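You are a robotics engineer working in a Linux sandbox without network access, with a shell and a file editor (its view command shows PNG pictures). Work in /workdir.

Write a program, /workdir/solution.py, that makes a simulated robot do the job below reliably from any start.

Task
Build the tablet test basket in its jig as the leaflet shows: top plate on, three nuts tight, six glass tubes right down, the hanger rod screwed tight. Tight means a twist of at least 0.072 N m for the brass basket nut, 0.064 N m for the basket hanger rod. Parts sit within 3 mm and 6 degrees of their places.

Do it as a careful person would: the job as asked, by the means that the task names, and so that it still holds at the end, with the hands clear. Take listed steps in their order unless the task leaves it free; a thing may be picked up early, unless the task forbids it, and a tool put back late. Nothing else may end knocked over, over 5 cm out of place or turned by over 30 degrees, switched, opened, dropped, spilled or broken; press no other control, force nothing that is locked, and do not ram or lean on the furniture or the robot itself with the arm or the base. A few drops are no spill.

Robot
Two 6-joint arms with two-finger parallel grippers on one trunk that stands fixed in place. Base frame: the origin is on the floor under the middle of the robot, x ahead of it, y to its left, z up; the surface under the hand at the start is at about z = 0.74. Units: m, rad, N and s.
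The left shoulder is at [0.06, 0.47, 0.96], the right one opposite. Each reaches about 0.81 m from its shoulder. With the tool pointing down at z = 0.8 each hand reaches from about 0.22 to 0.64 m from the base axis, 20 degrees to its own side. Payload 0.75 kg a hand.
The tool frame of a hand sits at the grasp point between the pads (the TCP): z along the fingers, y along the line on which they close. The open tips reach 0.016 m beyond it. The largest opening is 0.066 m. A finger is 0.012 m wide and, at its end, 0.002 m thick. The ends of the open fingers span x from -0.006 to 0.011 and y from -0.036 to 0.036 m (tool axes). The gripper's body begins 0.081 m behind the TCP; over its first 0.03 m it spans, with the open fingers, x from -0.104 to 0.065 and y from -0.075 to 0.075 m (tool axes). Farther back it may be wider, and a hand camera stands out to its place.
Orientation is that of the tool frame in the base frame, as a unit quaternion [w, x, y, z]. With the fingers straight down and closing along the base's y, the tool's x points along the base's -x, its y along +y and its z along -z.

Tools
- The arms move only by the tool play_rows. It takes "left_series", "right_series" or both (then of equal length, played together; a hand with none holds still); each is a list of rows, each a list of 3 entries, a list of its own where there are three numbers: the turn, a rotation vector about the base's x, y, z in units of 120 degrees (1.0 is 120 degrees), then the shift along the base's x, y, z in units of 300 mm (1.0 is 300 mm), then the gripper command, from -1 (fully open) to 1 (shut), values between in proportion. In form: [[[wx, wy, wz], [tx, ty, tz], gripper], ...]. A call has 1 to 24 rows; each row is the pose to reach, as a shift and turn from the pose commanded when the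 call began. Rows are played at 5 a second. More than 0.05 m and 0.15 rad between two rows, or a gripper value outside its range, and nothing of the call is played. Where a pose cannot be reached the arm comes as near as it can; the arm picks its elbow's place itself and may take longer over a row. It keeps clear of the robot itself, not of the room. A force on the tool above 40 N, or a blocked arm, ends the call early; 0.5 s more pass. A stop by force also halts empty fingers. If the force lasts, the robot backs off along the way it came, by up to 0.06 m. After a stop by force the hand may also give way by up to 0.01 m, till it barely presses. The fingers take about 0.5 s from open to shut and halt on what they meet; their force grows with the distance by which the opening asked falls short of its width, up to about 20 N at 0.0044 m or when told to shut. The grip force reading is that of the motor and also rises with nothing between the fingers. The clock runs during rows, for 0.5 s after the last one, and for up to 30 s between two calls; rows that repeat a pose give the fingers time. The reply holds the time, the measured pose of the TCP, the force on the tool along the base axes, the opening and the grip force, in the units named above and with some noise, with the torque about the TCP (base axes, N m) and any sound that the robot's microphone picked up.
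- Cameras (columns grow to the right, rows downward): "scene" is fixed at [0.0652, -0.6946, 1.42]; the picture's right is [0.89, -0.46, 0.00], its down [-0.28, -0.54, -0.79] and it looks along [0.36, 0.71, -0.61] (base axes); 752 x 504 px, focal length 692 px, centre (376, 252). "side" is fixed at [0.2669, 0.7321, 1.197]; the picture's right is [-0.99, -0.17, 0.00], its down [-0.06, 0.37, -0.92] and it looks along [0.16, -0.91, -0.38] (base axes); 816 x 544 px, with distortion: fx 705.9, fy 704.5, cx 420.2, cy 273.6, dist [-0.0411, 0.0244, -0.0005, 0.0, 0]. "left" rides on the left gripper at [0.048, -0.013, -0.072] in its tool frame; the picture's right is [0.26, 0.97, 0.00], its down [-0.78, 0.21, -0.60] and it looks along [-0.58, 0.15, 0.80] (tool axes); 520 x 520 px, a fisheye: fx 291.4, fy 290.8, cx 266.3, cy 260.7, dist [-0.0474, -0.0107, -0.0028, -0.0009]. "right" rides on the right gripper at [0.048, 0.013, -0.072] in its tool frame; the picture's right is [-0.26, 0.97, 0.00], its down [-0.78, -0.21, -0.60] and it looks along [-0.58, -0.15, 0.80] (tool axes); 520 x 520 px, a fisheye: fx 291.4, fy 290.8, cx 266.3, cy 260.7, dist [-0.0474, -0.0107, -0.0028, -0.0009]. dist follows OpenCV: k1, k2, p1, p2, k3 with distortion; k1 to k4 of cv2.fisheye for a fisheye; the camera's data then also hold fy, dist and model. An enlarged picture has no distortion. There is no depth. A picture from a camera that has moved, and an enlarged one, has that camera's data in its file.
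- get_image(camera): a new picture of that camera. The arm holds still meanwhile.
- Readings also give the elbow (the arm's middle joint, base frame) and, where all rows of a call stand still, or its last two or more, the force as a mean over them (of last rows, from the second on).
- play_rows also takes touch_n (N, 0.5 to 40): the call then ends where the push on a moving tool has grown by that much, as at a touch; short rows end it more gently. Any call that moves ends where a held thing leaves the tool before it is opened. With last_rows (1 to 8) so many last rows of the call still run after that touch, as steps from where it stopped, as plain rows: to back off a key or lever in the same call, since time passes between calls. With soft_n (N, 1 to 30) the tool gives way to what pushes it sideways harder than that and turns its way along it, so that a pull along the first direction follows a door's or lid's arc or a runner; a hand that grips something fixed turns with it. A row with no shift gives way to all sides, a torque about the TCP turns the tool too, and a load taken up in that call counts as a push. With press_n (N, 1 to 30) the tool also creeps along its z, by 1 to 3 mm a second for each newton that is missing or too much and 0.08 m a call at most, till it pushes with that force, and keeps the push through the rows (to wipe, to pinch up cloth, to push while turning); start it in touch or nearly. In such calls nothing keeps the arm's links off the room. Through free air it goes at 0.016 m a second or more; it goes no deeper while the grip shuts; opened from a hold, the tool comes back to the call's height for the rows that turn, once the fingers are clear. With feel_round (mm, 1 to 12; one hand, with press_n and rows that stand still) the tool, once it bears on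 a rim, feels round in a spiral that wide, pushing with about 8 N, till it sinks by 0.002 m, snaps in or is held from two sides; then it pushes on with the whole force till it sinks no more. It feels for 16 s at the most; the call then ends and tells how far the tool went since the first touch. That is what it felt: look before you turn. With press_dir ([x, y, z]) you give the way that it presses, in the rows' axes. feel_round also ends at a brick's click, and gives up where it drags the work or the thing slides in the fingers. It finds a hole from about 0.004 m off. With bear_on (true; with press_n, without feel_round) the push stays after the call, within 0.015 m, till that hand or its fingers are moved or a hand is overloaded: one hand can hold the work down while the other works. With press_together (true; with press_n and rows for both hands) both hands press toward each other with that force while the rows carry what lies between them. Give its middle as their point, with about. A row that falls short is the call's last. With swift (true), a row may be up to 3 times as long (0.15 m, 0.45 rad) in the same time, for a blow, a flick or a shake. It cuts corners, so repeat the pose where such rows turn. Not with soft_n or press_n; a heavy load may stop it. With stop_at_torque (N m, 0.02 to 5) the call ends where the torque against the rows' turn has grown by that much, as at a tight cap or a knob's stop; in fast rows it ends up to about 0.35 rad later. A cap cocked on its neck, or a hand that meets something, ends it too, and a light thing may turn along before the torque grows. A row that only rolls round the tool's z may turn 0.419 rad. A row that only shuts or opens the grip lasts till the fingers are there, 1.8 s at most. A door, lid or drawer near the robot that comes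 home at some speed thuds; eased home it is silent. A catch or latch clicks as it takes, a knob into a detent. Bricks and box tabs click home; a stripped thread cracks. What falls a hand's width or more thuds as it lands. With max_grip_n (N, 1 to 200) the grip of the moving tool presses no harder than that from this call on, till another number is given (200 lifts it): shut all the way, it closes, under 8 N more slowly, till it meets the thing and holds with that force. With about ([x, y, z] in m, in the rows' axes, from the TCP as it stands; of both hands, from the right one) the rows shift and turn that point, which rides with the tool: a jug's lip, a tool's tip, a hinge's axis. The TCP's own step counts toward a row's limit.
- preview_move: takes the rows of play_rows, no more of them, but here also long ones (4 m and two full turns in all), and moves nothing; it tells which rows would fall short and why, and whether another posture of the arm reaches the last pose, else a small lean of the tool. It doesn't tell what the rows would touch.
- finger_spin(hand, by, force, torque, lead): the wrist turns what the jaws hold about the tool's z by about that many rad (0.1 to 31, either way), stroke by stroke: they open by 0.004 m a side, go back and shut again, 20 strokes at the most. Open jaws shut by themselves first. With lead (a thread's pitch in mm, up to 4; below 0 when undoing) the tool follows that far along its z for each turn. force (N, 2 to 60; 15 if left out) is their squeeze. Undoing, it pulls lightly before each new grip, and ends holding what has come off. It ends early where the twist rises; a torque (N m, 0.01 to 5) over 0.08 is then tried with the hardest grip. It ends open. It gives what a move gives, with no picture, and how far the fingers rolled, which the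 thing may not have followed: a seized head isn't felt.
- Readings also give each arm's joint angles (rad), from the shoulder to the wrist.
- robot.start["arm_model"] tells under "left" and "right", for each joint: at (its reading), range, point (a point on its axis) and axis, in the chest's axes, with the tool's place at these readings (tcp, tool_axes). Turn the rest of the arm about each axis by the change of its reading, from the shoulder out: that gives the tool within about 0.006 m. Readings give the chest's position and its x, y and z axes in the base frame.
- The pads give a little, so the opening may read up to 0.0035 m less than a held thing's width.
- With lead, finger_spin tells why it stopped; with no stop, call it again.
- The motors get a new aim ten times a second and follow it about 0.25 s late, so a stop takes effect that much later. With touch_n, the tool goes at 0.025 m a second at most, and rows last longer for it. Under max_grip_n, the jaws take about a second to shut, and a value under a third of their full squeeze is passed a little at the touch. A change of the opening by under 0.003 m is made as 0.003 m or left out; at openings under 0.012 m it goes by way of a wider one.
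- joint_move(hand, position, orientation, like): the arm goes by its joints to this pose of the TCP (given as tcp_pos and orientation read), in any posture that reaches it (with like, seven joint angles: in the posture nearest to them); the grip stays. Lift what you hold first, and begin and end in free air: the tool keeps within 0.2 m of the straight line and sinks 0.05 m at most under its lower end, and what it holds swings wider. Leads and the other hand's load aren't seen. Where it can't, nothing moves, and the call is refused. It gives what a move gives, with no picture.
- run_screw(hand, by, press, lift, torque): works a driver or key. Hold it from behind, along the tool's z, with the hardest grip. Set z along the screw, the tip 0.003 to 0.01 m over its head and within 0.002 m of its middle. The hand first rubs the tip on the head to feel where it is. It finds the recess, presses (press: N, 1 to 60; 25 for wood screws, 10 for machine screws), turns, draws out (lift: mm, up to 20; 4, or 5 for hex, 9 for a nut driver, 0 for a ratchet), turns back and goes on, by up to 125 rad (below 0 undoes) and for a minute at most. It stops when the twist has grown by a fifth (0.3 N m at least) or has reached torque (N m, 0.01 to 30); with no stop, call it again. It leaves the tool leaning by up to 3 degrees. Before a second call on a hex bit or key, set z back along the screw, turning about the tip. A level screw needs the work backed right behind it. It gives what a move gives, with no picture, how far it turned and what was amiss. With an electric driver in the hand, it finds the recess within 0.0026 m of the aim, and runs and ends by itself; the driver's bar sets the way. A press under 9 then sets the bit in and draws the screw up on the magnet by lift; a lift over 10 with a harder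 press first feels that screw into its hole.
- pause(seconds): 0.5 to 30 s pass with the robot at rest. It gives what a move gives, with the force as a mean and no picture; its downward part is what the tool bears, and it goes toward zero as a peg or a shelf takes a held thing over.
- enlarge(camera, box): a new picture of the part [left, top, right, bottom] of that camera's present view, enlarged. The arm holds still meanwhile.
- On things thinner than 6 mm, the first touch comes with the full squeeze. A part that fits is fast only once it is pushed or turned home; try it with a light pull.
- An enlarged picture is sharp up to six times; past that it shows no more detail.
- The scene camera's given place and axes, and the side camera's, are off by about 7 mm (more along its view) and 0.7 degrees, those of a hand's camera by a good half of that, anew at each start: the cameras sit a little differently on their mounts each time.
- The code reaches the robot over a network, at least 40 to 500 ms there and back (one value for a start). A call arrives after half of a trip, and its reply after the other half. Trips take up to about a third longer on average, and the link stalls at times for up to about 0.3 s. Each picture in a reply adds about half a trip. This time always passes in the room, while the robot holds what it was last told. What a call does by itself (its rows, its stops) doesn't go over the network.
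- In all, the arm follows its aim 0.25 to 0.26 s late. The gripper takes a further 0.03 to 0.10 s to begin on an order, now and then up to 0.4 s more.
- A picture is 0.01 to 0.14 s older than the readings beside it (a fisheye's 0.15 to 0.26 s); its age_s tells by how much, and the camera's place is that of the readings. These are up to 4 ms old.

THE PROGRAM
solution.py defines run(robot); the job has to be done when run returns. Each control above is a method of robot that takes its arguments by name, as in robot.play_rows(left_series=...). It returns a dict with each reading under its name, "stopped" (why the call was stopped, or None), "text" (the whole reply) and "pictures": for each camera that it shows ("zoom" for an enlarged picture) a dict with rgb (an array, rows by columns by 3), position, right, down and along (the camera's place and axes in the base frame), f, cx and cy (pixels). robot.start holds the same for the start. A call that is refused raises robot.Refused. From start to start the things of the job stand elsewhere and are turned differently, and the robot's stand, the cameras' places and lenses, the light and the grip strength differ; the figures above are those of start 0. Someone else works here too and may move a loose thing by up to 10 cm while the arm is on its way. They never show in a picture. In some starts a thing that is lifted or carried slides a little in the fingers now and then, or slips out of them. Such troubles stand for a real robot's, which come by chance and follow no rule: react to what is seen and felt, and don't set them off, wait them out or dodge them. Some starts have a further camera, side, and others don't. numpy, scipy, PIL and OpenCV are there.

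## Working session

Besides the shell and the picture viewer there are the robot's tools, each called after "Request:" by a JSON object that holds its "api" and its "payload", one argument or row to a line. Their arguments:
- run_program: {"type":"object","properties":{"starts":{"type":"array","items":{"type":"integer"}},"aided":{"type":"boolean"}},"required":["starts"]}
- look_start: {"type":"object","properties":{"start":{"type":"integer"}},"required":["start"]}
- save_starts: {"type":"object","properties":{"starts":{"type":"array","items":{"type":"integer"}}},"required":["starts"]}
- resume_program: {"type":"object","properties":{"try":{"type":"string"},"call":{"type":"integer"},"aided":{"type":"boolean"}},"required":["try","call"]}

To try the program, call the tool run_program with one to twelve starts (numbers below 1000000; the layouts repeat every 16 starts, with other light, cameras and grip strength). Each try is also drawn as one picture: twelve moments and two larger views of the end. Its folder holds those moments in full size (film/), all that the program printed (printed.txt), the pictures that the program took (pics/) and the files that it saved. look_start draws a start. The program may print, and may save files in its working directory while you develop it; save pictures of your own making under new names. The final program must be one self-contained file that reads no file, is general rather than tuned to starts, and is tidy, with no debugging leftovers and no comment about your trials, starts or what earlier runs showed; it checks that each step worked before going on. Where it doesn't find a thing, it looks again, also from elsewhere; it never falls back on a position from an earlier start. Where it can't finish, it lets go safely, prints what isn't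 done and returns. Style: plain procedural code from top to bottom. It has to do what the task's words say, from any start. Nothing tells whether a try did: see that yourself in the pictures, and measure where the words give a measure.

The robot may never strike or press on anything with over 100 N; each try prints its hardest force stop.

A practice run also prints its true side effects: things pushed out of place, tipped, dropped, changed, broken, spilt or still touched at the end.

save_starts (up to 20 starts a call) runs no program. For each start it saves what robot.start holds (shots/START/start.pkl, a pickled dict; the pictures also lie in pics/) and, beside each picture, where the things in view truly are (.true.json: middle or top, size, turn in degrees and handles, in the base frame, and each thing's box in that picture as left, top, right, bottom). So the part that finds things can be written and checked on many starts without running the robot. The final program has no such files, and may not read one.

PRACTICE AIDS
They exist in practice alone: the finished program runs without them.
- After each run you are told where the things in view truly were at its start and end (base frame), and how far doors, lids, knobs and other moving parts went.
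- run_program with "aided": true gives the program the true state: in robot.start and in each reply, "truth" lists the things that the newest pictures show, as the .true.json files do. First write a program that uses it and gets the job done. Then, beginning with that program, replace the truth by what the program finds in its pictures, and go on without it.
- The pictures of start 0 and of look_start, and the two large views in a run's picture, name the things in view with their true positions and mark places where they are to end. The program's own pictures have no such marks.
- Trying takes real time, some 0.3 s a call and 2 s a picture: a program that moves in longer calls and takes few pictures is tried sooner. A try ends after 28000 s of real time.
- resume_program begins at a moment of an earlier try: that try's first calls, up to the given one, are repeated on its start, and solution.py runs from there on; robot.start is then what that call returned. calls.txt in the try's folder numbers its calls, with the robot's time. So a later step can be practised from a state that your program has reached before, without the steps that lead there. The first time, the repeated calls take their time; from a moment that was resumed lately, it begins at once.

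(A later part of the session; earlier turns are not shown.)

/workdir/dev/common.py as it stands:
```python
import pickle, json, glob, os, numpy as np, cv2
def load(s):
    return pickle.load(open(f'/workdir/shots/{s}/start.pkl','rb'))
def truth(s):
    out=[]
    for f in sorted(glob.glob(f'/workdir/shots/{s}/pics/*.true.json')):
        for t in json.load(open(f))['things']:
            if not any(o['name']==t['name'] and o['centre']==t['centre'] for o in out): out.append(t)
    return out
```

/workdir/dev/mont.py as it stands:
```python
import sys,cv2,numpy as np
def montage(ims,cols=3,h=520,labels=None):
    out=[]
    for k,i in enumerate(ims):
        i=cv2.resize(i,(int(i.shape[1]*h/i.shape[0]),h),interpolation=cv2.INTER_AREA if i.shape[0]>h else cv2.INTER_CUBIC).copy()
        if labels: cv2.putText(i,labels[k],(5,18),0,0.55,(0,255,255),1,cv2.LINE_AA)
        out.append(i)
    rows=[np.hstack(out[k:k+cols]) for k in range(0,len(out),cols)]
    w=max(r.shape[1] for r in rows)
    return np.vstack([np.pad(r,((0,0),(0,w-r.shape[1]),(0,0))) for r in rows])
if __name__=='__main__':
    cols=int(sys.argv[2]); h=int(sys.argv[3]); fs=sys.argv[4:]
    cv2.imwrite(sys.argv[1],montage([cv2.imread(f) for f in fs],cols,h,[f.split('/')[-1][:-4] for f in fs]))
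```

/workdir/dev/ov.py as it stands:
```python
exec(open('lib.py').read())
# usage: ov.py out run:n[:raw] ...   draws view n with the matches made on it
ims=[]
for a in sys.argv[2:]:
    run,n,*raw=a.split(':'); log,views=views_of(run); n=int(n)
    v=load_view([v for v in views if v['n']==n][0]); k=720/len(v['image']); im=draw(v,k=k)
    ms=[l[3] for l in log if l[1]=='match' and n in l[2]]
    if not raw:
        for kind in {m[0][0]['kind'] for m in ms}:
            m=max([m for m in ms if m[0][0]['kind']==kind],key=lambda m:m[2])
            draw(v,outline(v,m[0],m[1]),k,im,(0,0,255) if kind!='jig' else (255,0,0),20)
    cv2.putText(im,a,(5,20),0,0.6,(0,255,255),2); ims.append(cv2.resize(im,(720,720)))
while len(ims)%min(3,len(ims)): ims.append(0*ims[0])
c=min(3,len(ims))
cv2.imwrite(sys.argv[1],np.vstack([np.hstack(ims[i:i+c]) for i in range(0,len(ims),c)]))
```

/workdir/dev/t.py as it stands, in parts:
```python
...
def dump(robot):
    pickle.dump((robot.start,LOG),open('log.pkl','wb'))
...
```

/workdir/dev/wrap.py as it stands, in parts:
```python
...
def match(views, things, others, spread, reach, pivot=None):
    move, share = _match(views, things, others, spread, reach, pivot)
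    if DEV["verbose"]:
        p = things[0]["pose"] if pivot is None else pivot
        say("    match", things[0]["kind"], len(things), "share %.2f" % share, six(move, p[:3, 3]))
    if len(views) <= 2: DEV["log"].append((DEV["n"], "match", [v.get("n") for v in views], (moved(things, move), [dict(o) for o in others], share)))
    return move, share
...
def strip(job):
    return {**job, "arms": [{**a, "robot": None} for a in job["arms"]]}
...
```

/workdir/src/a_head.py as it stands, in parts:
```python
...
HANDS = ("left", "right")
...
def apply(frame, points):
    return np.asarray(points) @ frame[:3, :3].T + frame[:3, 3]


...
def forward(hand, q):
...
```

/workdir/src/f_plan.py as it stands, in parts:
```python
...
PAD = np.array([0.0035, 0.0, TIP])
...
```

```bash
cd /workdir/runs; grep -v SAVED 019_start6/dev.txt | cut -c1-210 | tail -62
```

```text
[132 164s cpu15]     lower 9.5 left [-0.16  0.77  8.39  0.02  0.21 -0.13] w 13.9 g 33.3 F [-8.5  5.3 -1.2] M [-0.02 -0.1   0.01]
[134 166s cpu15]     settle True [0.88 0.43 1.9 ]
[135 167s cpu15]     lower 2.2 left [ 0.5   0.2   5.1  -0.04 -0.25 -0.01] w 13.9 g 33.0 F [ 1.8  0.6 13.2] M [0.11 0.27 0.03]
[137 167s cpu15]     held True [ 0.18 -0.03 -0.19 -0.16 -0.42 -0.  ] ['0.65', '0.65']
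[137 167s cpu15]     seat (array([ 2.22,  0.46, -0.9 , -0.26,  0.84, -0.14]), 'part', array([-1.48, -0.13,  5.67,  0.05, -1.33,  0.08])) ['0.66']
[137 167s cpu15]   enter False [([0.534, 0.18, 0.835], 150.0, 0)]
[138 169s cpu15]     lower 14.0 left [-0.52  0.12  8.99  0.02  0.23 -0.12] w 13.9 g 33.3 F [-8.6  5.2 -0.5] M [-0.04 -0.13 -0.02]
[140 169s cpu15]     held True [ 0.22 -0.03 -0.26 -0.15 -0.46  0.  ] ['0.71', '0.71']
[140 169s cpu15]     seat (array([ 1.22,  0.68, -0.87, -0.41,  0.7 , -0.2 ]), 'part', array([-1.49, -0.48,  9.46,  0.26, -0.75,  0.03])) ['0.66']
[141 170s cpu15]     lower 9.5 left [-0.51  0.25  7.75  0.14  0.18  0.07] w 13.9 g 33.2 F [-9.6  5.  -0.4] M [-0.04 -0.12 -0.01]
[143 172s cpu15]     settle True [0.57 0.14 0.14]
[144 174s cpu15]     lower 2.2 left [-0.25 -0.31  5.46  0.21 -0.17 -0.06] w 13.9 g 33.6 F [ 5.3 -2.6 14.9] M [ 0.14  0.17 -0.02]
[146 174s cpu15]     held True [-0.27  0.11 -0.03  0.07  0.13  0.  ] ['0.67', '0.58']
[146 174s cpu16]     seat (array([ 1.03,  0.61, -0.21, -0.19,  0.85, -0.04]), 'part', array([-0.33, -0.1 ,  4.77,  0.06, -0.19, -0.22])) ['0.73']
[146 174s cpu16]   enter True [([0.534, 0.18, 0.835], 150.0, 1)]
[150 178s cpu16]   inspect [-0.87 -0.12  0.31 -0.09 -0.13 -0.  ] ['0.72', '0.62', '0.61'] [([0.533, 0.18, 0.835], 150.0, 0)]
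[150 178s cpu16] move_one True
[150 178s cpu16] STROKES ('left', array([  0., 470., 200.]))
[156 186s cpu16]     regrip True h 4.2 [-0.79  0.01 -1.08] w 14.1 F [ 2.6 -1.2  0.3] Mz 0.00 roll 0.00 
[157 190s cpu16]     turn (np.float64(4.71), False) h 2.2 [-0.44 -0.47  0.09] w 13.9 F [ 8.4 -5.9  1.2] Mz 0.00 roll -0.00 [([0.533, 0.18, 0.835], -116.0, 0)]
[158 195s cpu16]     regrip True h 3.7 [-0.23 -0.06 -0.83] w 13.9 F [ 5.6 -3.7 -0.5] Mz -0.01 roll 0.01 
[159 200s cpu16]     turn (np.float64(4.71), False) h 1.7 [-0.47 -0.72  0.5 ] w 13.9 F [ 8.3 -6.4 -0.1] Mz 0.04 roll -0.04 [([0.533, 0.18, 0.834], -26.0, 0)]
[160 204s cpu16]     regrip True h 3.2 [-0.43  0.09 -2.  ] w 13.9 F [ 9.  -5.   0.5] Mz -0.02 roll 0.02 
[161 209s cpu16]     turn (np.float64(4.71), False) h 1.1 [-0.88 -0.82 -0.37] w 13.9 F [ 3.  -2.6  0.1] Mz 0.03 roll -0.03 [([0.534, 0.18, 0.834], 65.0, 0)]
[162 213s cpu16]     regrip True h 2.6 [-0.75 -0.23 -1.98] w 13.9 F [ 8.4 -5.   0.5] Mz -0.01 roll 0.01 
[163 217s cpu16]     turn (np.float64(4.71), False) h 0.6 [-0.78 -0.6  -0.35] w 13.9 F [ 8.6 -5.9  1.2] Mz 0.03 roll -0.03 [([0.534, 0.18, 0.833], 155.0, 0)]
[164 222s cpu16]     regrip True h 2.1 [-0.37  0.23 -2.77] w 13.9 F [ 4.8 -3.   0.3] Mz 0.02 roll -0.02 
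[165 226s cpu16]     turn (np.float64(4.71), False) h 0.1 [-0.88 -0.63 -1.32] w 13.9 F [ 9.9 -6.5 -0.5] Mz 0.02 roll -0.02 [([0.534, 0.18, 0.833], -115.0, 0)]
[166 231s cpu16]     regrip True h 1.6 [-1.   -0.39 -2.02] w 13.9 F [ 9.3 -5.9  0.2] Mz -0.06 roll 0.06 
[167 235s cpu16]     turn (np.float64(4.71), False) h -0.4 [-0.51 -0.82 -0.61] w 13.9 F [ 7.2 -5.5 -0.1] Mz -0.01 roll 0.01 [([0.534, 0.18, 0.832], -24.0, 0)]
[168 239s cpu16]     regrip True h 1.1 [-0.87 -0.37 -2.22] w 13.9 F [ 5.8 -3.6  0.4] Mz 0.02 roll -0.02 
[170 246s cpu16]     turn (np.float64(4.71), False) h -1.0 [-1.48 -0.13 -0.57] w 13.9 F [-1.6 -0.2 -0.3] Mz 0.01 roll -0.01 [([0.533, 0.18, 0.832], 66.0, 0)]
[171 250s cpu16]     regrip True h 0.5 [-0.86 -0.16 -1.69] w 13.9 F [ 5.1 -5.2 -0.3] Mz 0.00 roll -0.00 
[173 256s cpu16]     turn (np.float64(4.71), False) h -1.5 [-0.52 -0.62 -0.21] w 13.9 F [ 3.1 -2.2 -0.2] Mz 0.06 roll -0.06 [([0.533, 0.18, 0.831], 156.0, 0)]
[174 261s cpu16]     regrip True h 0.0 [-1.35 -0.4  -2.06] w 13.9 F [ 2.4 -1.6 -0.3] Mz 0.04 roll -0.04 
[175 263s cpu16]   ! play_rows stopped in row 5 (left hand): the torque grew by the amount asked; the commanded pose is now the measured one
[176 263s cpu16]     turn (np.float64(0.79), True) h -1.5 [-0.45 -0.61 -0.65] w 13.9 F [-5.5  3.9  0.4] Mz 0.00 roll 0.00 [([0.534, 0.18, 0.831], 110.0, 1)]
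[177 266s cpu16]     regrip True h 0.0 [-0.81  0.23 -4.79] w 13.9 F [ 2.  -1.1  3.9] Mz 0.02 roll -0.02 
[178 272s cpu16]     turn (np.float64(0.69), False) h -1.5 [-1.55  0.34 -2.63] w 14.7 F [ 8.5 -5.2 -3.3] Mz 0.13 roll -0.13 [([0.533, 0.18, 0.831], 97.0, 0)]
[179 275s cpu16]     regrip True h 0.0 [-0.87  0.06 -0.32] w 14.6 F [ 9.  -5.6  0.6] Mz -0.03 roll 0.03 
[180 276s cpu16]   ! play_rows stopped in row 3 (left hand): the torque grew by the amount asked; the commanded pose is now the measured one
[181 277s cpu16]     turn (np.float64(0.22), True) h -1.5 [-0.1  -1.54  1.15] w 13.9 F [-4.1  2.2 -0.1] Mz 0.06 roll -0.06 [([0.534, 0.18, 0.831], 98.0, 0)]
[182 281s cpu16]     regrip True h 0.0 [ 0.22 -0.09 -3.09] w 14.6 F [ 3.9 -1.5  8.9] Mz 0.03 roll -0.03 
[183 286s cpu16]     turn (np.float64(0.7), False) h -1.5 [-1.35  0.15 -1.2 ] w 14.7 F [ 1.   0.7 -3.8] Mz 0.13 roll -0.13 [([0.533, 0.18, 0.831], 96.0, 0)]
[184 290s cpu16]     regrip True h 0.0 [-0.14  0.32 -0.96] w 14.6 F [ 6.9 -5.1 -0.2] Mz -0.02 roll 0.02 
[185 291s cpu16]   ! play_rows stopped in row 3 (left hand): the torque grew by the amount asked; the commanded pose is now the measured one
[186 292s cpu16]     turn (np.float64(0.25), True) h -1.5 [-1.14  0.21  0.63] w 13.9 F [-5.5  3.4 -0.2] Mz 0.01 roll -0.01 [([0.533, 0.18, 0.831], 97.0, 0)]
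[187 296s cpu16]     regrip True h 0.0 [-0.5   0.37 -2.98] w 14.6 F [ 1.2 -0.6  6.4] Mz 0.02 roll -0.02 
[188 300s cpu16]     turn (np.float64(0.69), False) h -1.5 [-1.26 -0.26 -1.1 ] w 14.7 F [ 3.8 -3.  -4.4] Mz 0.14 roll -0.14 [([0.533, 0.18, 0.831], 95.0, 0)]
[189 304s cpu16]     regrip True h 0.0 [-0.58  0.23 -2.07] w 14.6 F [ 5.  -3.7 -0.5] Mz 0.02 roll -0.02 
[190 305s cpu16]   ! play_rows stopped in row 4 (left hand): the torque grew by the amount asked; the commanded pose is now the measured one
[191 306s cpu16]     turn (np.float64(0.27), True) h -1.5 [-0.94  0.02 -0.28] w 13.9 F [-7.   3.3  0.4] Mz 0.04 roll -0.04 [([0.533, 0.181, 0.831], 96.0, 0)]
[192 310s cpu16]     regrip True h 0.0 [-0.48  0.13 -2.58] w 14.6 F [ 3.9 -2.4  7.6] Mz -0.02 roll 0.02 
[193 314s cpu16]     turn (np.float64(0.69), False) h -1.5 [-1.14 -0.78 -0.6 ] w 14.7 F [ 4.4 -4.  -3.2] Mz 0.18 roll -0.18 [([0.533, 0.18, 0.831], 94.0, 0)]
[194 317s cpu16]     regrip True h 0.0 [-0.07  0.8  -1.26] w 14.7 F [ 4.7 -3.9  0.3] Mz 0.02 roll -0.02 
[195 319s cpu16]   ! play_rows stopped in row 3 (left hand): the torque grew by the amount asked; the commanded pose is now the measured one
[196 320s cpu16]     turn (np.float64(0.3), True) h -1.5 [-0.95 -0.94  0.25] w 14.1 F [-4.5  2.7  0. ] Mz -0.02 roll 0.02 [([0.533, 0.18, 0.831], 95.0, 0)]
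[197 323s cpu16]     regrip True h 0.0 [-0.49  0.18 -2.38] w 14.7 F [ 3.6 -1.6  9. ] Mz -0.04 roll 0.04 
[198 328s cpu16]     turn (np.float64(0.69), False) h -1.5 [-1.01 -1.2  -0.5 ] w 14.7 F [ 4.  -2.8 -4.2] Mz 0.17 roll -0.17 [([0.533, 0.18, 0.831], 94.0, 0)]
[202 331s cpu17]   inspect [-1.32 -0.06  1.12  0.14 -0.19  0.  ] ['0.60', '0.68', '0.65'] [([0.533, 0.18, 0.831], 94.0, 0)]
[202 331s cpu17] screw_down False [([0.533, 0.18, 0.831], 94.0, 0)]
[204 337s cpu17] END
```

```bash
cd /workdir/runs; cat > ../dev/sm.py <<'EOF'
import sys,re
# compact summary of dev.txt
for run in sys.argv[1:]:
    print('==',run); out=[]; n=0
    for l in open('/workdir/runs/%s/dev.txt'%run):
        m=re.match(r'\[(\d+) (\d+)s cpu\d+\] +(.*)',l)
        if not m: out.append('\n'+l.rstrip()[:150]); continue
        c,t,x=m.groups()
        if x.startswith('PLAN'):
            w=x.split(); out.append('\n%s@%s '%(c,t)+(' '.join([w[1],w[2][0].upper(),w[3],'t'+w[5],'c'+w[7]]) if len(w)>3 else x))
        elif x.startswith('STROKES'): out.append('\n%s@%s '%(c,t)+re.sub(r'array|[\[\]\(\)\']|\. *',' ',x)); n=0
        elif x.startswith('turn'): n+=1; out.append('S' if 'True' in x[:40] else '.') ; continue
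        elif x.startswith('regrip False'): out.append('REGRIP!')
        elif x.startswith('fetch') and not x.startswith('fetch held'): out.append(' '+' '.join(x.split()[:4]))
        elif x.startswith('find_again None'): out.append(' notseen')
        elif x.startswith('held False') or x.startswith('seat None') or x.startswith('inspect None'): out.append(' '+' '.join(x.split()[:2]))
        elif x.startswith('enter'): out.append(' e'+x.split()[1][0])
        elif x.startswith('move_one False'): out.append(' FAIL')
        elif x.startswith('screw_down'): out.append(' '+x.split()[1])
        elif x.startswith('survey'): out.append('\n%s@%s survey %s %d'%(c,t,x.split()[1],x.count('(')))
        elif x.startswith('!') and 'torque grew' not in x: out.append(' !'+x[2:90])
        elif x.startswith(('END','Trace','NOTE')): out.append('\n%s@%s '%(c,t)+x[:200])
    print(''.join(out).strip())
EOF
python3 ../dev/sm.py 019_start7 019_start12 019_start13 019_start3
```

```text
== 019_start7
100@161 survey True 11
100@161 plate R final t28 c1.3 eT
118@203 nut L final t20 c1.9 eF eT
150@253 STROKES   right ,      0 , 550 , 280    ........SSS True
186@374 nut L final t28 c3.3 notseen fetch lost w 27.6 FAIL
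249@478 survey True 9
249@478 nut R final t20 c2.8 eT
268@514 STROKES   right ,     10 , 490 , 320    ............SSS True
310@652 nut L final t28 c3.2 eT
330@688 STROKES   right ,      0 , 540 , 270    ........SS.SSS True
374@831 tube R final t20 c4.6 eT
397@876 tube R final t10 c4.3 eT
420@922 tube R final t10 c4.3 eF eT
458@991 tube R final t28 c4.5 eF eF eF eF eT
557@1149 tube R final t10 c3.3 eT
577@1185 tube R final t0 c4.1 eT FAIL
659@1308 survey False 1
659@1308 PLAN tube NONE FAIL
715@1405 survey False 1
715@1405 PLAN tube NONE FAIL
771@1501 survey False 1
771@1501 PLAN tube NONE FAIL
827@1598 survey False 1
827@1598 PLAN tube NONE FAIL
883@1694 survey False 1
884@1714 END
== 019_start12
100@137 survey True 11
100@137 plate L final t10 c0.2 eT
118@171 nut L final t10 c1.9 eT
140@204 STROKES   left ,     28 , 380 , 240    ...............SSS True
188@379 nut L final t10 c1.9 eF eT
221@421 STROKES   right ,     10 , 490 , 330    .............SSS True
265@564 nut L final t20 c2.2 eT
292@603 STROKES   left ,      0 , 440 , 170    ........SSS True
328@707 tube R final t28 c4.6 eT
358@755 tube L final t28 c4.6 eF eF eT
410@836 tube R final t20 c4.0 eT
439@882 tube R final t20 c6.9 eF eF eT FAIL
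542@1011 survey False 3
542@1011 tube R final t20 c6.9 eF eF held False seat None FAIL
639@1156 survey False 3
639@1156 tube L final t20 c6.6 eF held False seat None FAIL
723@1286 survey False 3
723@1286 tube L final t20 c6.6 eF eF eF eF eF FAIL
850@1468 survey True 4
850@1468 tube L final t20 c6.6 eF eF held False seat None FAIL
946@1611 survey False 3
947@1629 END
== 019_start13
101@154 survey True 11
101@154 plate R final t20 c0.6 eT
120@194 nut L final t28 c3.1 eF eT
151@241 STROKES   right ,     36 , 460 , 350    ....................SSS True
209@459 nut L final t10 c1.6 eT
234@500 STROKES   left ,     28 , 380 , 240    ...............SSS True
282@682 nut L final t28 c3.3 eF eT
319@735 STROKES   right ,      0 , 540 , 270    ........S.SSS True
360@864 tube L final t36 c5.5 !play_rows stopped in row 5 (left hand): the held thing left the tool; the commanded pose fetch lost w 0.0 FAIL
428@972 survey True 7
428@972 tube L final t36 c5.5 eT
451@1020 tube R final t28 c4.7 eF eF eF eF eF FAIL
579@1215 survey True 6
579@1215 tube R final t28 c4.7 eF eF eF eT inspect None FAIL
700@1396 survey False 5
700@1396 tube R final t28 c4.7 eF eF eF eF eF FAIL
830@1618 survey False 5
830@1618 tube R final t28 c4.7 eF eF eF eF eF FAIL
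960@1843 survey False 5
961@1863 END
== 019_start3
101@131 survey True 11
101@131 plate L final t0 c0.1 eT
120@164 nut L final t10 c1.3 eT
140@192 STROKES   left ,      0 , 460 , 190    ........S.SSS True
181@309 nut L final t0 c1.1 eT
205@341 STROKES   left ,      0 , 450 , 180    ........SSS True
241@446 nut L final t0 c1.2 eT
265@477 STROKES   left ,      0 , 460 , 190    ........SSS True
301@580 tube L final t20 c4.3 eT
324@619 tube L final t28 c4.5 eT
345@654 tube L final t10 c3.8 eF eT
378@700 tube L final t10 c4.3 eT FAIL
459@800 survey False 3
459@800 tube L final t28 c4.7 eF eF eF eF eF FAIL
588@982 survey True 4
588@982 tube L final t20 c4.5 eF eF eF eF eF FAIL
716@1153 survey False 3
716@1153 tube L final t20 c4.5 eF eF eF eF eF FAIL
845@1335 survey False 3
845@1335 tube L final t20 c4.5 eF eF eF eF eF FAIL
972@1516 survey True 4
973@1522 END
```

```bash
cd /workdir/runs; f(){ awk -v a=$2 -v b=$3 '{n=substr($1,2)+0; if(n>=a&&n<=b) print}' $1/dev.txt | grep -v SAVED | sed -E 's/ cpu[0-9]+//; s/array//g; s/ +/ /g; s/ M \[.*//; s/w [0-9.]+ g [0-9.]+//' | cut -c1-${4:-150}; }; declare -f f > /tmp/f.sh; f 019_start3 345 404; echo; f 019_start3 459 490
```

```text
[345 654s] inspect [-0.46 0.27 0.94 -0.79 0.03 0. ] ['0.49', '0.43', '0.27'] [([0.468, 0.116, 0.798], -68.0, 0), ([0.492, 0.101, 0.798], -10.0, 0)]
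[345 654s] move_one True
[345 654s] PLAN tube left final tilt 10 cost 3.8 from [289. 43. 788.] to [512. 106. 759.] 0.003
[348 661s] find_again [-0.23 0.62 0.82 -0.08 -0.11 0. ] ['0.57']
[350 664s] settle True [-0.32 0.23 -1.25]
[353 668s] held True [ 0.47 0.1 0.19 0.13 -0.32 0. ] ['0.46', '0.35']
[353 668s] fetch held 
[357 675s] held True [-0.11 0.08 0.6 -0.09 -0.38 0. ] ['0.55', '0.55']
[357 675s] seat (([ 0.61, -0.45, -0.28, 0.22, 0.14, -0.15]), 'part', ([-0.33, 1.51, 87.68, -0.15, -0.84, 0. ])) ['0.49']
[358 678s] lower 68.8 left [-0.63 1.32 65.41 0.18 -0.19 0.03]  F [-2. 0.7 0.7]
[363 683s] settle True [ 0.93 -0.35 0. ]
[364 684s] lower 58.3 left [-1.01 -3.4 68.15 -0.9 0.19 -0.01]  F [ 5.7 -5.3 5.1]
[364 684s] enter False [([0.521, 0.115, 0.863], 149.0, 1), ([0.468, 0.116, 0.798], -68.0, 0), ([0.492, 0.102, 0.798], -10.0, 0)]
[365 686s] lower 86.3 left [-0.3 -1.78 85.88 -0.04 0.23 -0.08]  F [-7.1 7.4 -2.8]
[367 686s] held True [-0.09 -0.08 0.17 -0.16 -0.02 -0. ] ['0.52', '0.52']
[367 686s] seat (([ 0.22, -0.89, -0.48, 0.2 , 0.34, -0.05]), 'part', ([-0.3 , -1.45, 86.25, -0.17, 0.02, -0.18])) ['0.49']
[368 689s] lower 68.8 left [ 0.42 -0.36 70.14 -0.02 -0.03 0.09]  F [ 8.5 -7.2 -0.5]
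[368 689s] settle True [0.48 0.27 1.34]
[369 691s] lower 58.3 left [ 0.57 -0.16 55.84 0.29 -0.16 0.09]  F [ 0.5 -0.7 1.2]
[370 693s] lower 11.0 left [ 0.22 1.29 8.56 -0.01 -0.13 -0. ]  F [-0.6 1.3 3.6]
[373 696s] settle True [-0.74 -0.56 -0.4 ]
[374 697s] lower 2.0 left [-0.37 0.48 3.6 0.29 0.01 0. ]  F [-2.8 -0.2 11.3]
[374 697s] enter True [([0.518, 0.116, 0.798], 150.0, 2), ([0.468, 0.116, 0.798], -68.0, 0), ([0.493, 0.101, 0.798], -10.0, 0)]
[378 700s] inspect [-0.99 0.66 2.41 -0.6 -0.48 -0. ] ['0.46', '0.46', '0.49'] [([0.517, 0.115, 0.798], 150.0, 0), ([0.468, 0.116, 0.798], -68.0, 0), (
[378 700s] move_one True
[378 700s] PLAN tube left final tilt 10 cost 4.3 from [305. -13. 789.] to [513. 135. 759.] 0
[381 709s] find_again [-0.47 0.88 0.43 -0.04 -0.11 0. ] ['0.62']
[383 713s] settle True [-0.31 -0.38 -1.1 ]
[386 716s] held True [ 0.44 -0.12 -0.09 -0.02 -0.65 0. ] ['0.50', '0.50']
[386 716s] fetch held 
[389 721s] held True [-0.11 0.06 0.36 -0.18 -0.29 0. ] ['0.48', '0.48']
[389 721s] seat (([ 1.05, -0.51, -0.26, 0.01, 0.32, -0.47]), 'part', ([-1.1 , -0.91, 87.34, 0.09, -0.35, 0.53])) ['0.45']
[390 724s] lower 68.8 left [-0.94 -0.24 68.18 0.34 0.14 0.26]  F [ 0.8 -0.9 2.6]
[393 727s] settle True [-0.86 0.1 -2. ]
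[394 728s] lower 58.3 left [-1.92 0.99 56.54 0.2 0.49 0.17]  F [ 1.6 -1. 2. ]
[395 730s] lower 11.0 left [-0.71 2.19 9.18 0.33 0.09 0.28]  F [ 0.3 -1.3 1.9]
[397 732s] settle True [ 0.56 0.52 -0.5 ]
[398 734s] lower -1.0 left [ 0.08 1.6 3.88 0.05 -0.15 0.18]  F [-2.5 0.1 16.4]
[398 734s] enter True [([0.517, 0.115, 0.798], 150.0, 0), ([0.518, 0.144, 0.798], -90.0, 1), ([0.468, 0.116, 0.798], -68.0, 0), ([0.492, 0.101, 0.798]
[402 737s] inspect [-0.7 -0.07 3.35 -0.65 -0.81 -0. ] ['0.47', '0.52', '0.55'] [([0.516, 0.115, 0.798], 150.0, 0), ([0.516, 0.143, 0.798], -90.0, 0), 
[404 742s] move_one False

[459 800s] survey False rod(587,326) tube(535,4) tube(598,-158)
[459 800s] PLAN tube left final tilt 28 cost 4.7 from [535. 4. 779.] to [513. 135. 759.] 0.003
[462 823s] find_again [ 0.03 1.19 0.07 -0.06 -0.1 -0. ] ['0.45']
[466 828s] settle True [ 0.91 -1.26 -0.11]
[469 832s] held True [-0.69 1.78 0.33 0.4 -0.59 0. ] ['0.66', '0.68']
[469 832s] fetch held 
[472 836s] held True [ 0.09 0.11 -0.05 0.03 -0.09 0. ] ['0.56', '0.56']
[472 836s] seat (([ 0.81, -0.4 , -0.21, -0.22, 0.32, -0.6 ]), 'part', ([ 0.08, -0.25, 85.98, 0.36, -0.22, 0.49])) ['0.45']
[473 839s] lower 68.8 left [ 5.61 -2.86 80.5 -0.72 -1.44 0.36]  F [ 2.5 -0.5 15.7]
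[479 847s] settle False [ 4.19 -4.16 11.68]
[480 850s] lower 58.3 left [ 9.86 -4.52 80.36 -1.25 -2.54 0.42]  F [-0.9 0. 20. ]
[480 850s] enter False [([0.516, 0.115, 0.798], 150.0, 0), ([0.516, 0.143, 0.798], -90.0, 0), ([0.468, 0.115, 0.798], -69.0, 0), ([0.523, 0.137, 0.876
[481 851s] lower 86.3 left [ 2.68 1.43 87.46 0.1 -0.46 0.25]  F [-0.3 -0.2 -2.7]
[483 851s] held True [-0.88 -0.08 0.96 -1. -0.74 -0. ] ['0.53', '0.61']
[483 851s] seat (([ 0.71, -0.03, -0.72, -0.1 , 0.35, -0.66]), 'part', ([ 1.84, 1.17, 88.93, -1.01, -1.23, 0.3 ])) ['0.44']
[484 854s] lower 68.8 left [ 7.7 -0.91 82.13 -0.45 -1.84 0.37]  F [-3.8 3.9 9.9]
[490 862s] settle False [ 6.53 -4.01 12.78]
```

```bash
cd /workdir/dev; python3 ov.py a.png 019_start3:381 019_start3:386 019_start3:389 019_start3:388 019_start3:401 019_start3:402; . /tmp/f.sh; cd ../runs; for s in 5 7 12 13 3; do echo $s; grep -E "lower (2.0|-1.0|5.0) |inspect" 019_start$s/dev.txt | sed -E 's/ cpu[0-9]+//; s/ +/ /g; s/ M \[.*//; s/w [0-9.]+ g [0-9.]+//' | awk '{n=substr($1,2)+0; if(n>300) print}' | cut -c1-100 | head -22; done
```

```text
5
[317 537s] lower 2.0 left [-1.7 0.78 3.97 0.28 0.2 -0.19]  F [1.2 2.2 7.2]
[321 540s] inspect [-1.01 0.33 3.1 0.18 -0.27 -0. ] ['0.43', '0.49', '0.51'] [([0.392, 0.052, 0.798]
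[336 565s] lower 2.0 left [-0.38 0.21 2.77 -0.18 -0.08 -0. ]  F [ 0.5 -0.7 1.6]
[340 568s] inspect [-0.52 0.42 0.83 -0.2 -0.34 0. ] ['0.50', '0.44', '0.19'] [([0.367, 0.065, 0.798]
[367 603s] lower 2.0 left [-1.06 1.45 3.76 0.28 0.1 0.01]  F [3.8 0. 2. ]
[371 605s] inspect [-0.13 0.54 1.31 -0.02 0.2 0. ] ['0.49', '0.56', '0.54'] [([0.367, 0.066, 0.798],
[388 633s] lower 2.0 left [-0.97 0.34 1.39 0.08 0.35 -0.02]  F [-1.3 0.9 1.4]
[392 636s] inspect [-0.39 -0.27 0.26 -0.01 0.18 -0. ] ['0.45', '0.42', '0.20'] [([0.367, 0.066, 0.79
[428 696s] lower 2.0 left [0.84 0.89 3.02 0.27 0.22 0.13]  F [-0.5 3.7 12.8]
[432 698s] inspect [-0.1 -0.41 1.24 -1.4 0.17 0. ] ['0.44', '0.57', '0.23'] [([0.367, 0.066, 0.798],
[467 755s] lower 2.0 left [-0.01 0.08 2.62 -0.04 0.11 -0.08]  F [ 1.3 -2.9 2.1]
[471 757s] inspect [-0.5 0.87 3.35 -0.5 0.13 -0. ] ['0.35', '0.39', '0.44'] [([0.367, 0.066, 0.798],
7
[310 652s] inspect [ 0.67 0.56 1.17 0.02 -0.41 -0. ] ['0.51', '0.63', '0.60'] [([0.421, -0.035, 0.83
[330 688s] inspect [-0.88 0.58 -0.58 -0.35 -0.26 0. ] ['0.44', '0.48', '0.11'] [([0.421, -0.035, 0.8
[374 831s] inspect [-0.02 0.81 0.76 -0.72 0.04 -0. ] ['0.61', '0.65', '0.62'] [([0.421, -0.035, 0.83
[393 873s] lower 2.0 right [-0.07 0.29 0.84 0.1 0.05 -0.19]  F [1.8 1.3 1.5]
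[397 876s] inspect [ 0.19 -0.28 -0.12 -0.32 -0.19 0. ] ['0.53', '0.42', '0.42'] [([0.441, -0.041, 0.
[416 918s] lower 2.0 right [-0.08 -0.66 1.26 -0.07 0.03 -0.09]  F [1.5 1.3 2.7]
[420 922s] inspect [-0.31 0.71 2.56 0.63 -1.1 0. ] ['0.44', '0.38', '0.44'] [([0.467, -0.056, 0.798]
[439 962s] lower -1.0 right [ 1.71 -0.45 8.16 0.27 -0.22 -0.28]  F [-5.2 -5. 15.6]
[442 967s] lower -1.0 right [ 1.79 0.19 7.76 0.28 -0.34 -0.14]  F [-2. -4.2 17.9]
[444 970s] lower -1.0 right [ 1.81 0.4 7.26 0.29 -0.33 -0.29]  F [-2.2 -4.1 18. ]
[454 988s] lower -1.0 right [ 1.76 0.29 1.33 0.11 -0.33 -0.02]  F [-0.1 -1. 13.9]
[458 991s] inspect [-1.1 -0.2 2.46 0.65 -0.34 -0. ] ['0.38', '0.39', '0.44'] [([0.467, -0.084, 0.798
[475 1025s] lower 2.0 right [ 0.32 0.51 6.96 0.17 -0.16 0.03]  F [-5.8 -6.4 10.9]
[479 1031s] lower 2.0 right [ 0.47 -0.15 6.46 0.2 -0.27 0.01]  F [-2.9 -5. 11.1]
[482 1035s] lower 2.0 right [ 0.92 0.07 6.35 0.22 -0.23 -0.13]  F [-6. -5.1 10.1]
[494 1055s] lower 2.0 right [ 1.35 2.08 8.52 0.42 -0.71 0.35]  F [-5.1 -4.8 13.4]
[498 1060s] lower 2.0 right [ 1.23 1.93 7.93 0.54 -0.53 0.14]  F [-6.8 -7.5 15.3]
[502 1066s] lower 2.0 right [ 1.37 1.37 7.12 0.42 -0.72 0.34]  F [-4.5 -6. 14.4]
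[515 1087s] lower 2.0 right [ 1.7 -0.12 7.73 0.4 -0.61 0.36]  F [-5.1 -6.9 11.5]
[518 1092s] lower 2.0 right [ 1.79 1.31 8.27 0.34 -0.42 -0.03]  F [-3.6 -6.4 11.4]
[523 1099s] lower 2.0 right [ 1.87 -0.22 7.83 -0.05 -0.58 0.23]  F [-5.3 -5.6 11.5]
[542 1129s] lower 2.0 right [ 2.31 1.27 8.81 0.46 -0.65 -0.08]  F [-3.9 -3.5 10.7]
12
[328 707s] inspect [-0.01 -0.23 0.84 0.2 -0.02 0. ] ['0.58', '0.60', '0.59'] [([0.483, 0.031, 0.831]
[354 751s] lower 2.0 right [ 0.09 -0.84 1.68 -0.2 0.16 -0.23]  F [ 0.4 -1.4 5.6]
[358 755s] inspect [-0.91 -0.48 1.35 0.08 -0.34 -0. ] ['0.46', '0.49', '0.19'] [([0.467, 0.016, 0.79
[403 828s] lower 2.0 left [ 1.76 -0.62 9.49 -0.65 -0.34 0.45]  F [-3.4 5.3 11.6]
[406 832s] lower 2.0 left [ 0.97 -0.32 4.59 -0.31 -0.06 0.16]  F [-0.9 3.1 8. ]
[410 836s] inspect [-0.34 0.37 0.44 -0.01 -0.18 0. ] ['0.48', '0.44', '0.16'] [([0.466, 0.044, 0.798
[435 878s] lower 2.0 right [ 0.31 -1.19 1.15 -0.23 0.02 0.12]  F [ 3. 0.5 12.4]
[439 882s] inspect [-0.96 -0.6 3.02 0.34 -0.42 -0. ] ['0.50', '0.43', '0.46'] [([0.466, 0.045, 0.798
[481 942s] lower 2.0 right [-0.94 -1.72 2.47 -0.47 -0.13 -0.04]  F [-2.7 -0.8 11. ]
[485 945s] inspect [-1.08 -1.18 2.88 0.45 -0.57 -0. ] ['0.47', '0.38', '0.43'] [([0.467, 0.045, 0.79
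13
[319 735s] inspect [-0.32 1.3 0.29 0.12 -0.31 0. ] ['0.59', '0.57', '0.12'] [([0.472, -0.056, 0.835]
[360 864s] inspect [ 0.33 0.6 0.45 -0.05 0.03 0. ] ['0.68', '0.64', '0.62'] [([0.471, -0.055, 0.831]
[447 1016s] lower 2.0 left [ 0.28 -0.1 2.19 0. -0.04 0.25]  F [-0.3 1.4 2.8]
[451 1020s] inspect [ 0.23 0.54 0.65 -0.14 -0.76 -0. ] ['0.53', '0.32', '0.13'] [([0.517, -0.006, 0.
[639 1314s] lower 2.0 right [-0.06 -0.64 2.5 -0.38 0.35 0.01]  F [-4.6 -4.3 6.4]
[643 1318s] inspect None ['0.55', '0.16', '0.17'] [([0.515, -0.034, 0.804], 57.0, 9), ([0.518, -0.00
3
[301 580s] inspect [-0.14 -0.92 1.51 0.32 -1.04 -0. ] ['0.60', '0.62', '0.69'] [([0.471, 0.095, 0.83
[320 616s] lower 2.0 left [ 0.54 0.19 0.82 0.04 -0.13 0.12]  F [-0.1 -2.6 3.6]
[324 619s] inspect [ 0.03 -0.45 0.3 -1. -0.4 -0. ] ['0.51', '0.48', '0.17'] [([0.492, 0.102, 0.798],
[341 651s] lower 2.0 left [ 0.09 -0.07 1.85 0.24 0.16 0.12]  F [-1.5 1.4 2.7]
[345 654s] inspect [-0.46 0.27 0.94 -0.79 0.03 0. ] ['0.49', '0.43', '0.27'] [([0.468, 0.116, 0.798]
[374 697s] lower 2.0 left [-0.37 0.48 3.6 0.29 0.01 0. ]  F [-2.8 -0.2 11.3]
[378 700s] inspect [-0.99 0.66 2.41 -0.6 -0.48 -0. ] ['0.46', '0.46', '0.49'] [([0.517, 0.115, 0.798
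[398 734s] lower -1.0 left [ 0.08 1.6 3.88 0.05 -0.15 0.18]  F [-2.5 0.1 16.4]
[402 737s] inspect [-0.7 -0.07 3.35 -0.65 -0.81 -0. ] ['0.47', '0.52', '0.55'] [([0.516, 0.115, 0.79
```

View /workdir/dev/a.png

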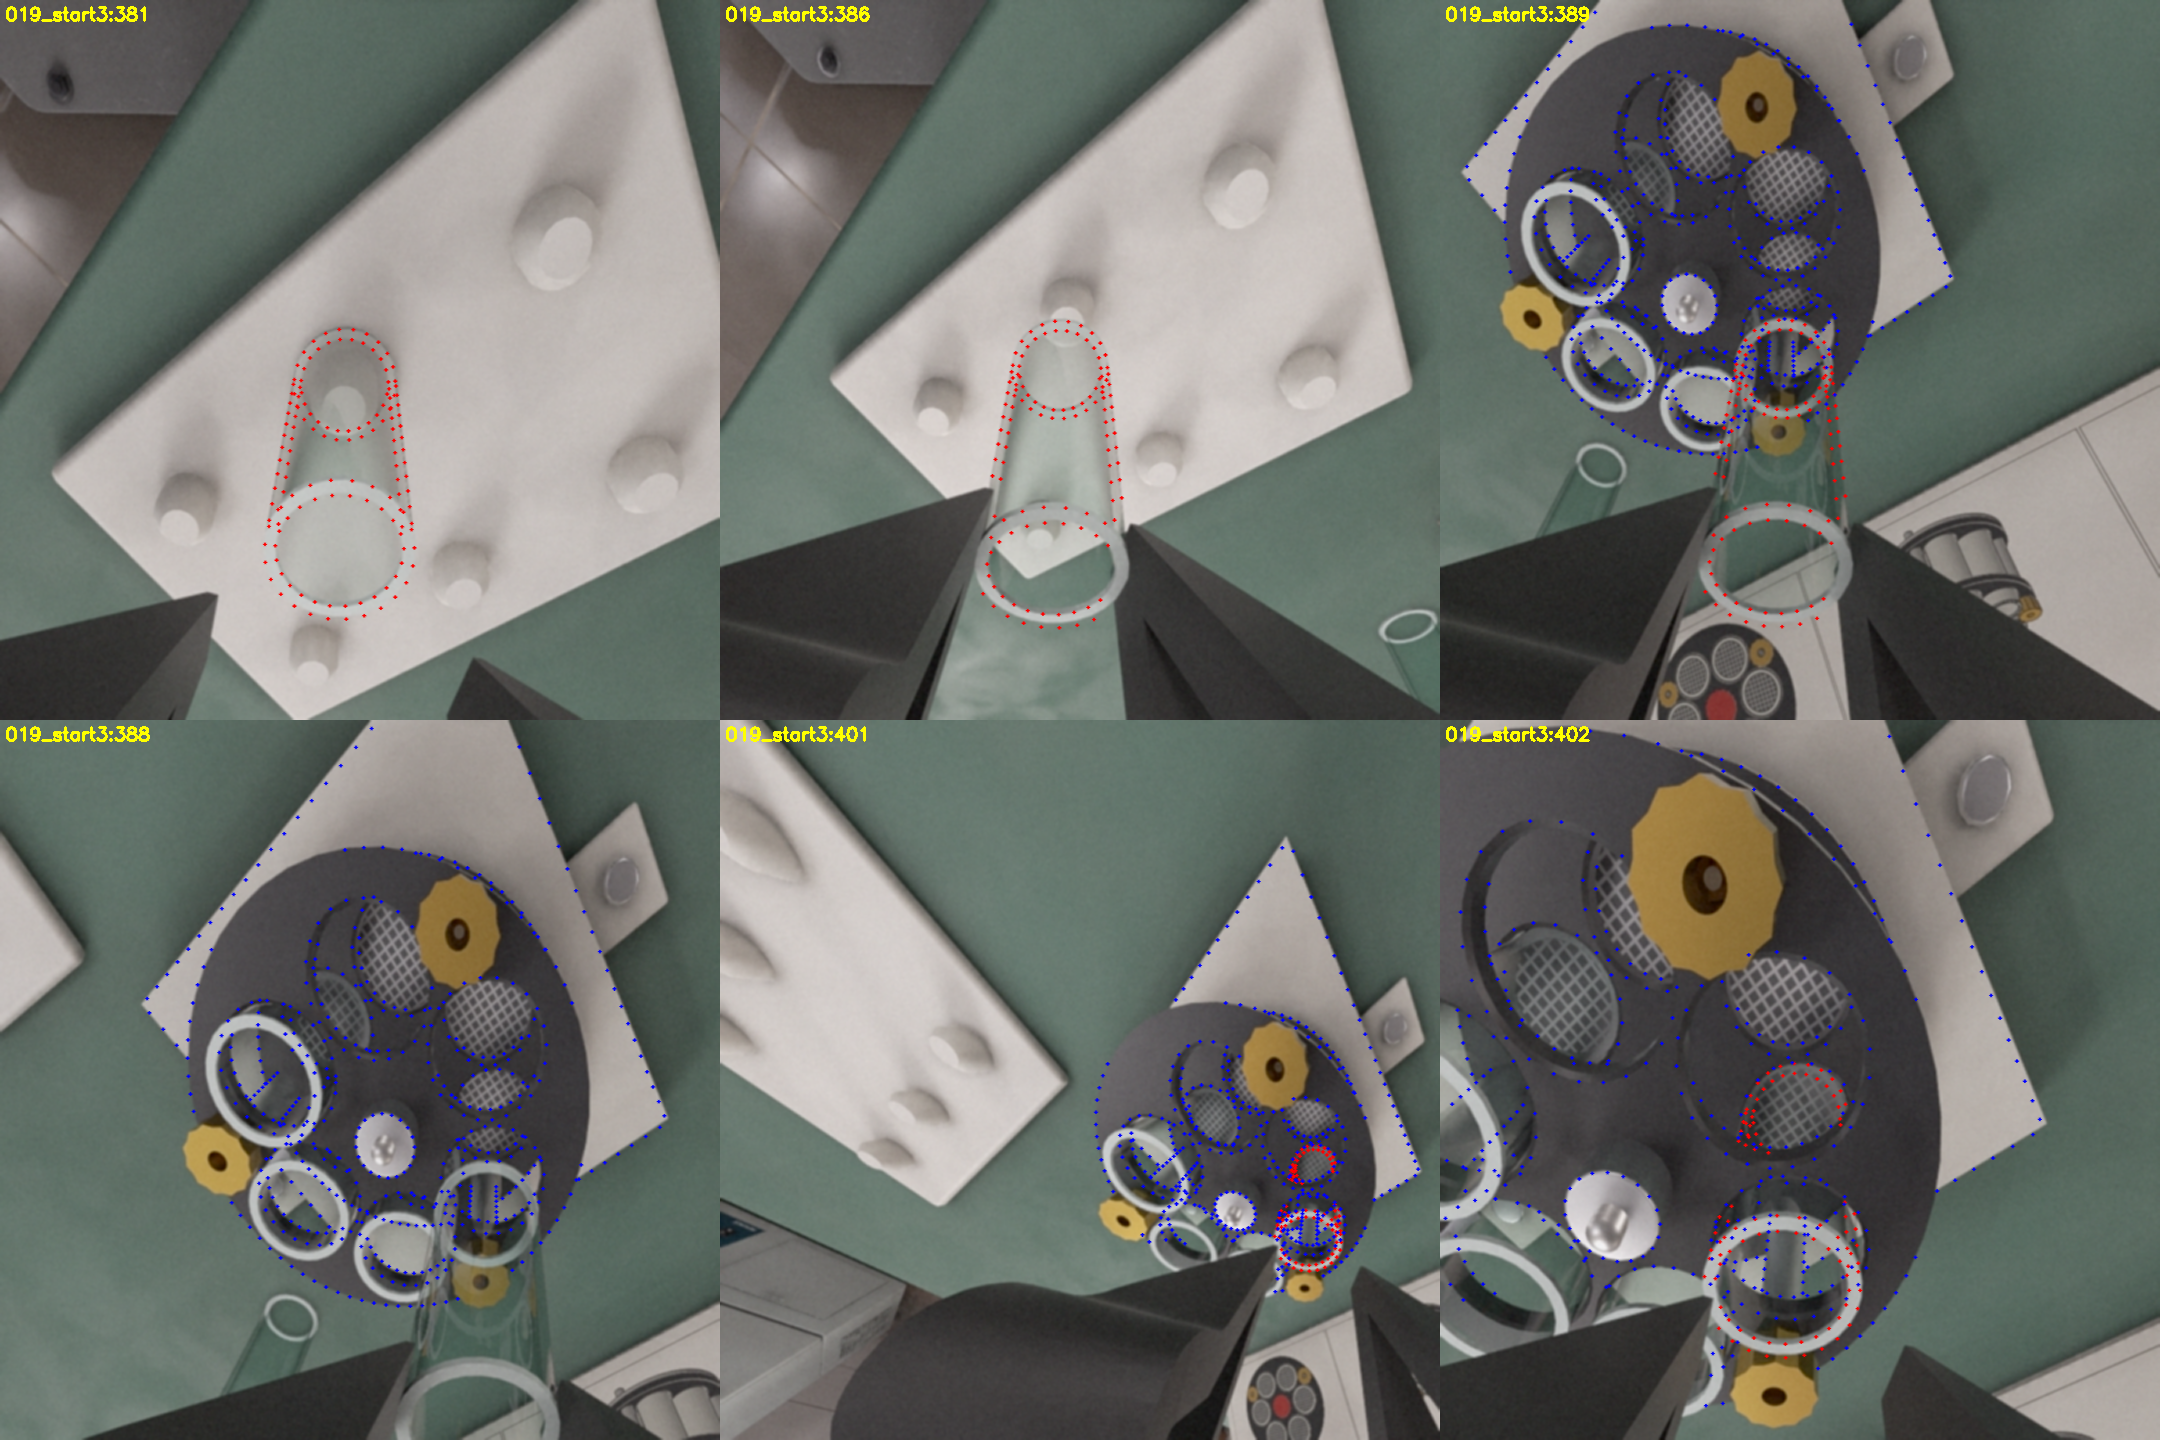

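```bash
cd /workdir/dev; cat > l1.py <<'EOF'
exec(open('lib.py').read())
D=[]
for s in (5,7,12,13,3,6):
    log,_=pickle.load(open(f'../runs/019_start{s}/log.pkl','rb'))
    calls={l[0]:l for l in log if l[1]=='play_rows'}
    prev={}
    for l in log:
        if l[1] in('play_rows','joint_move'):
            pass
        if l[1]=='follow' and l[0] in calls:
            c=calls[l[0]]; tgt,q,cmd,way,n,held=l[3]; h=l[2]
            D.append(dict(s=s,n=l[0],h=h,tgt=tgt,q=q,cmd=cmd,way=way,len=n,held=held,F=np.array(c[3][h+'_wrist_force']),opt=c[2],q0=prev.get(h,q),t=c[3]['time']))
        if l[1] in('play_rows','joint_move'):
            last=l
        if l[1]=='follow': prev[l[2]]=l[3][1]
pickle.dump(D,open('/tmp/D.pkl','wb'))
D=[d for d in D if not d['opt'] and abs(d['F'][2])<4.5]
print(len(D))
for s in (5,7,12,13,3,6):
  for h in HANDS:
    E=[d for d in D if d['s']==s and d['h']==h]
    if len(E)<30: continue
    r=np.array([d['q']-d['tgt'] for d in E])*1e3; w=np.array([d['way'] for d in E])
    e=np.array([apply(forward(h,d['q']),PAD)-apply(forward(h,d['tgt']),PAD) for d in E])*1e3
    ok=np.abs(e).max(1)<6
    print(s,h[0],len(E),ok.sum(),'bias',np.array([(np.median(r[ok&(w[:,j]>0),j])+np.median(r[ok&(w[:,j]<0),j]))/2 for j in range(6)]),'dir',np.array([(np.median(r[ok&(w[:,j]>0),j])-np.median(r[ok&(w[:,j]<0),j]))/2 for j in range(6)]),'sd',r[ok].std(0),'xyz',e[ok].mean(0),e[ok].std(0))
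EOF
python3 l1.py
```

```text
1695
5 l 217 217 bias [ 0.02  0.49 -0.15  0.17 -0.13  0.07] dir [ 0.11 -1.41  0.84 -0.05 -1.12 -0.45] sd [2.79 4.17 6.54 2.89 4.81 4.19] xyz [-0.01  0.02 -0.02] [1.04 1.04 1.5 ]
5 r 87 86 bias [ 2.68 -9.88 10.26 -0.98 -5.72  1.87] dir [ 1.37  2.38 -0.33  1.17  0.54  1.17] sd [ 4.25  7.1  10.59  3.41  6.9   5.78] xyz [-2.08 -0.52  0.56] [1.6  1.32 1.44]
7 l 106 106 bias [-0.45 -0.8  -0.5   0.33 -3.04  0.47] dir [ 0.38 -0.09  1.95  1.    0.64 -0.51] sd [3.22 3.97 6.43 4.03 5.08 5.54] xyz [ 0.24 -0.53  0.36] [1.14 1.01 1.55]
7 r 255 254 bias [ 0.01  1.21  0.11 -0.97 -2.33  1.29] dir [ 0.34 -1.34  1.3   0.39  0.04 -0.28] sd [2.05 3.73 5.87 5.01 5.23 5.82] xyz [ 0.25  0.13 -0.54] [0.88 0.85 1.35]
12 l 186 182 bias [-0.26  1.58 -2.02  0.71 -1.83 -0.3 ] dir [-0.   -0.57  1.08  0.57 -0.18  0.31] sd [2.16 4.06 6.05 3.27 4.62 4.07] xyz [ 0.45 -0.48 -0.38] [0.96 0.96 1.61]
12 r 153 153 bias [-0.8   3.88 -4.46 -1.4   1.82 -2.02] dir [-0.1   0.86  1.68 -1.16 -1.35 -0.59] sd [2.14 4.08 6.94 4.79 5.05 5.46] xyz [ 0.56 -0.15 -0.68] [0.97 0.97 1.67]
13 l 142 141 bias [-0.56  0.55 -0.82  0.75 -3.16  0.31] dir [ 0.71  0.53 -0.22  1.39 -1.36  2.14] sd [2.9  3.86 6.79 4.52 6.   6.24] xyz [ 0.47 -0.51  0.2 ] [0.94 1.08 1.56]
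13 r 166 153 bias [  0.01   9.04 -10.14  -1.81   3.99  -0.56] dir [-0.51  1.03  2.37 -0.78 -2.34 -0.52] sd [3.09 5.87 8.58 8.31 7.08 8.58] xyz [ 1.24  0.63 -1.13] [1.08 1.17 1.85]
3 l 252 246 bias [-0.21  0.86 -1.68  0.74 -0.35 -0.4 ] dir [-0.13  0.66  2.25  0.77 -0.87 -0.08] sd [3.13 4.55 7.87 5.67 5.78 6.57] xyz [ 0.34 -0.3   0.07] [1.37 1.2  1.73]
3 r 67 67 bias [ 0.01  1.26 -2.02 -2.21 -1.36 -0.74] dir [-0.01 -1.57 -0.75  0.12 -0.12 -1.72] sd [4.02 5.17 7.68 3.15 4.81 5.15] xyz [ 0.78  0.15 -0.18] [1.36 1.26 1.39]
6 l 47 47 bias [-0.38  0.5  -0.08  0.93 -1.34  0.26] dir [ 0.02 -1.42  1.37  1.36 -0.39  0.6 ] sd [1.69 3.62 5.3  2.6  4.1  3.16] xyz [ 0.15 -0.31 -0.06] [0.91 0.85 1.63]
```

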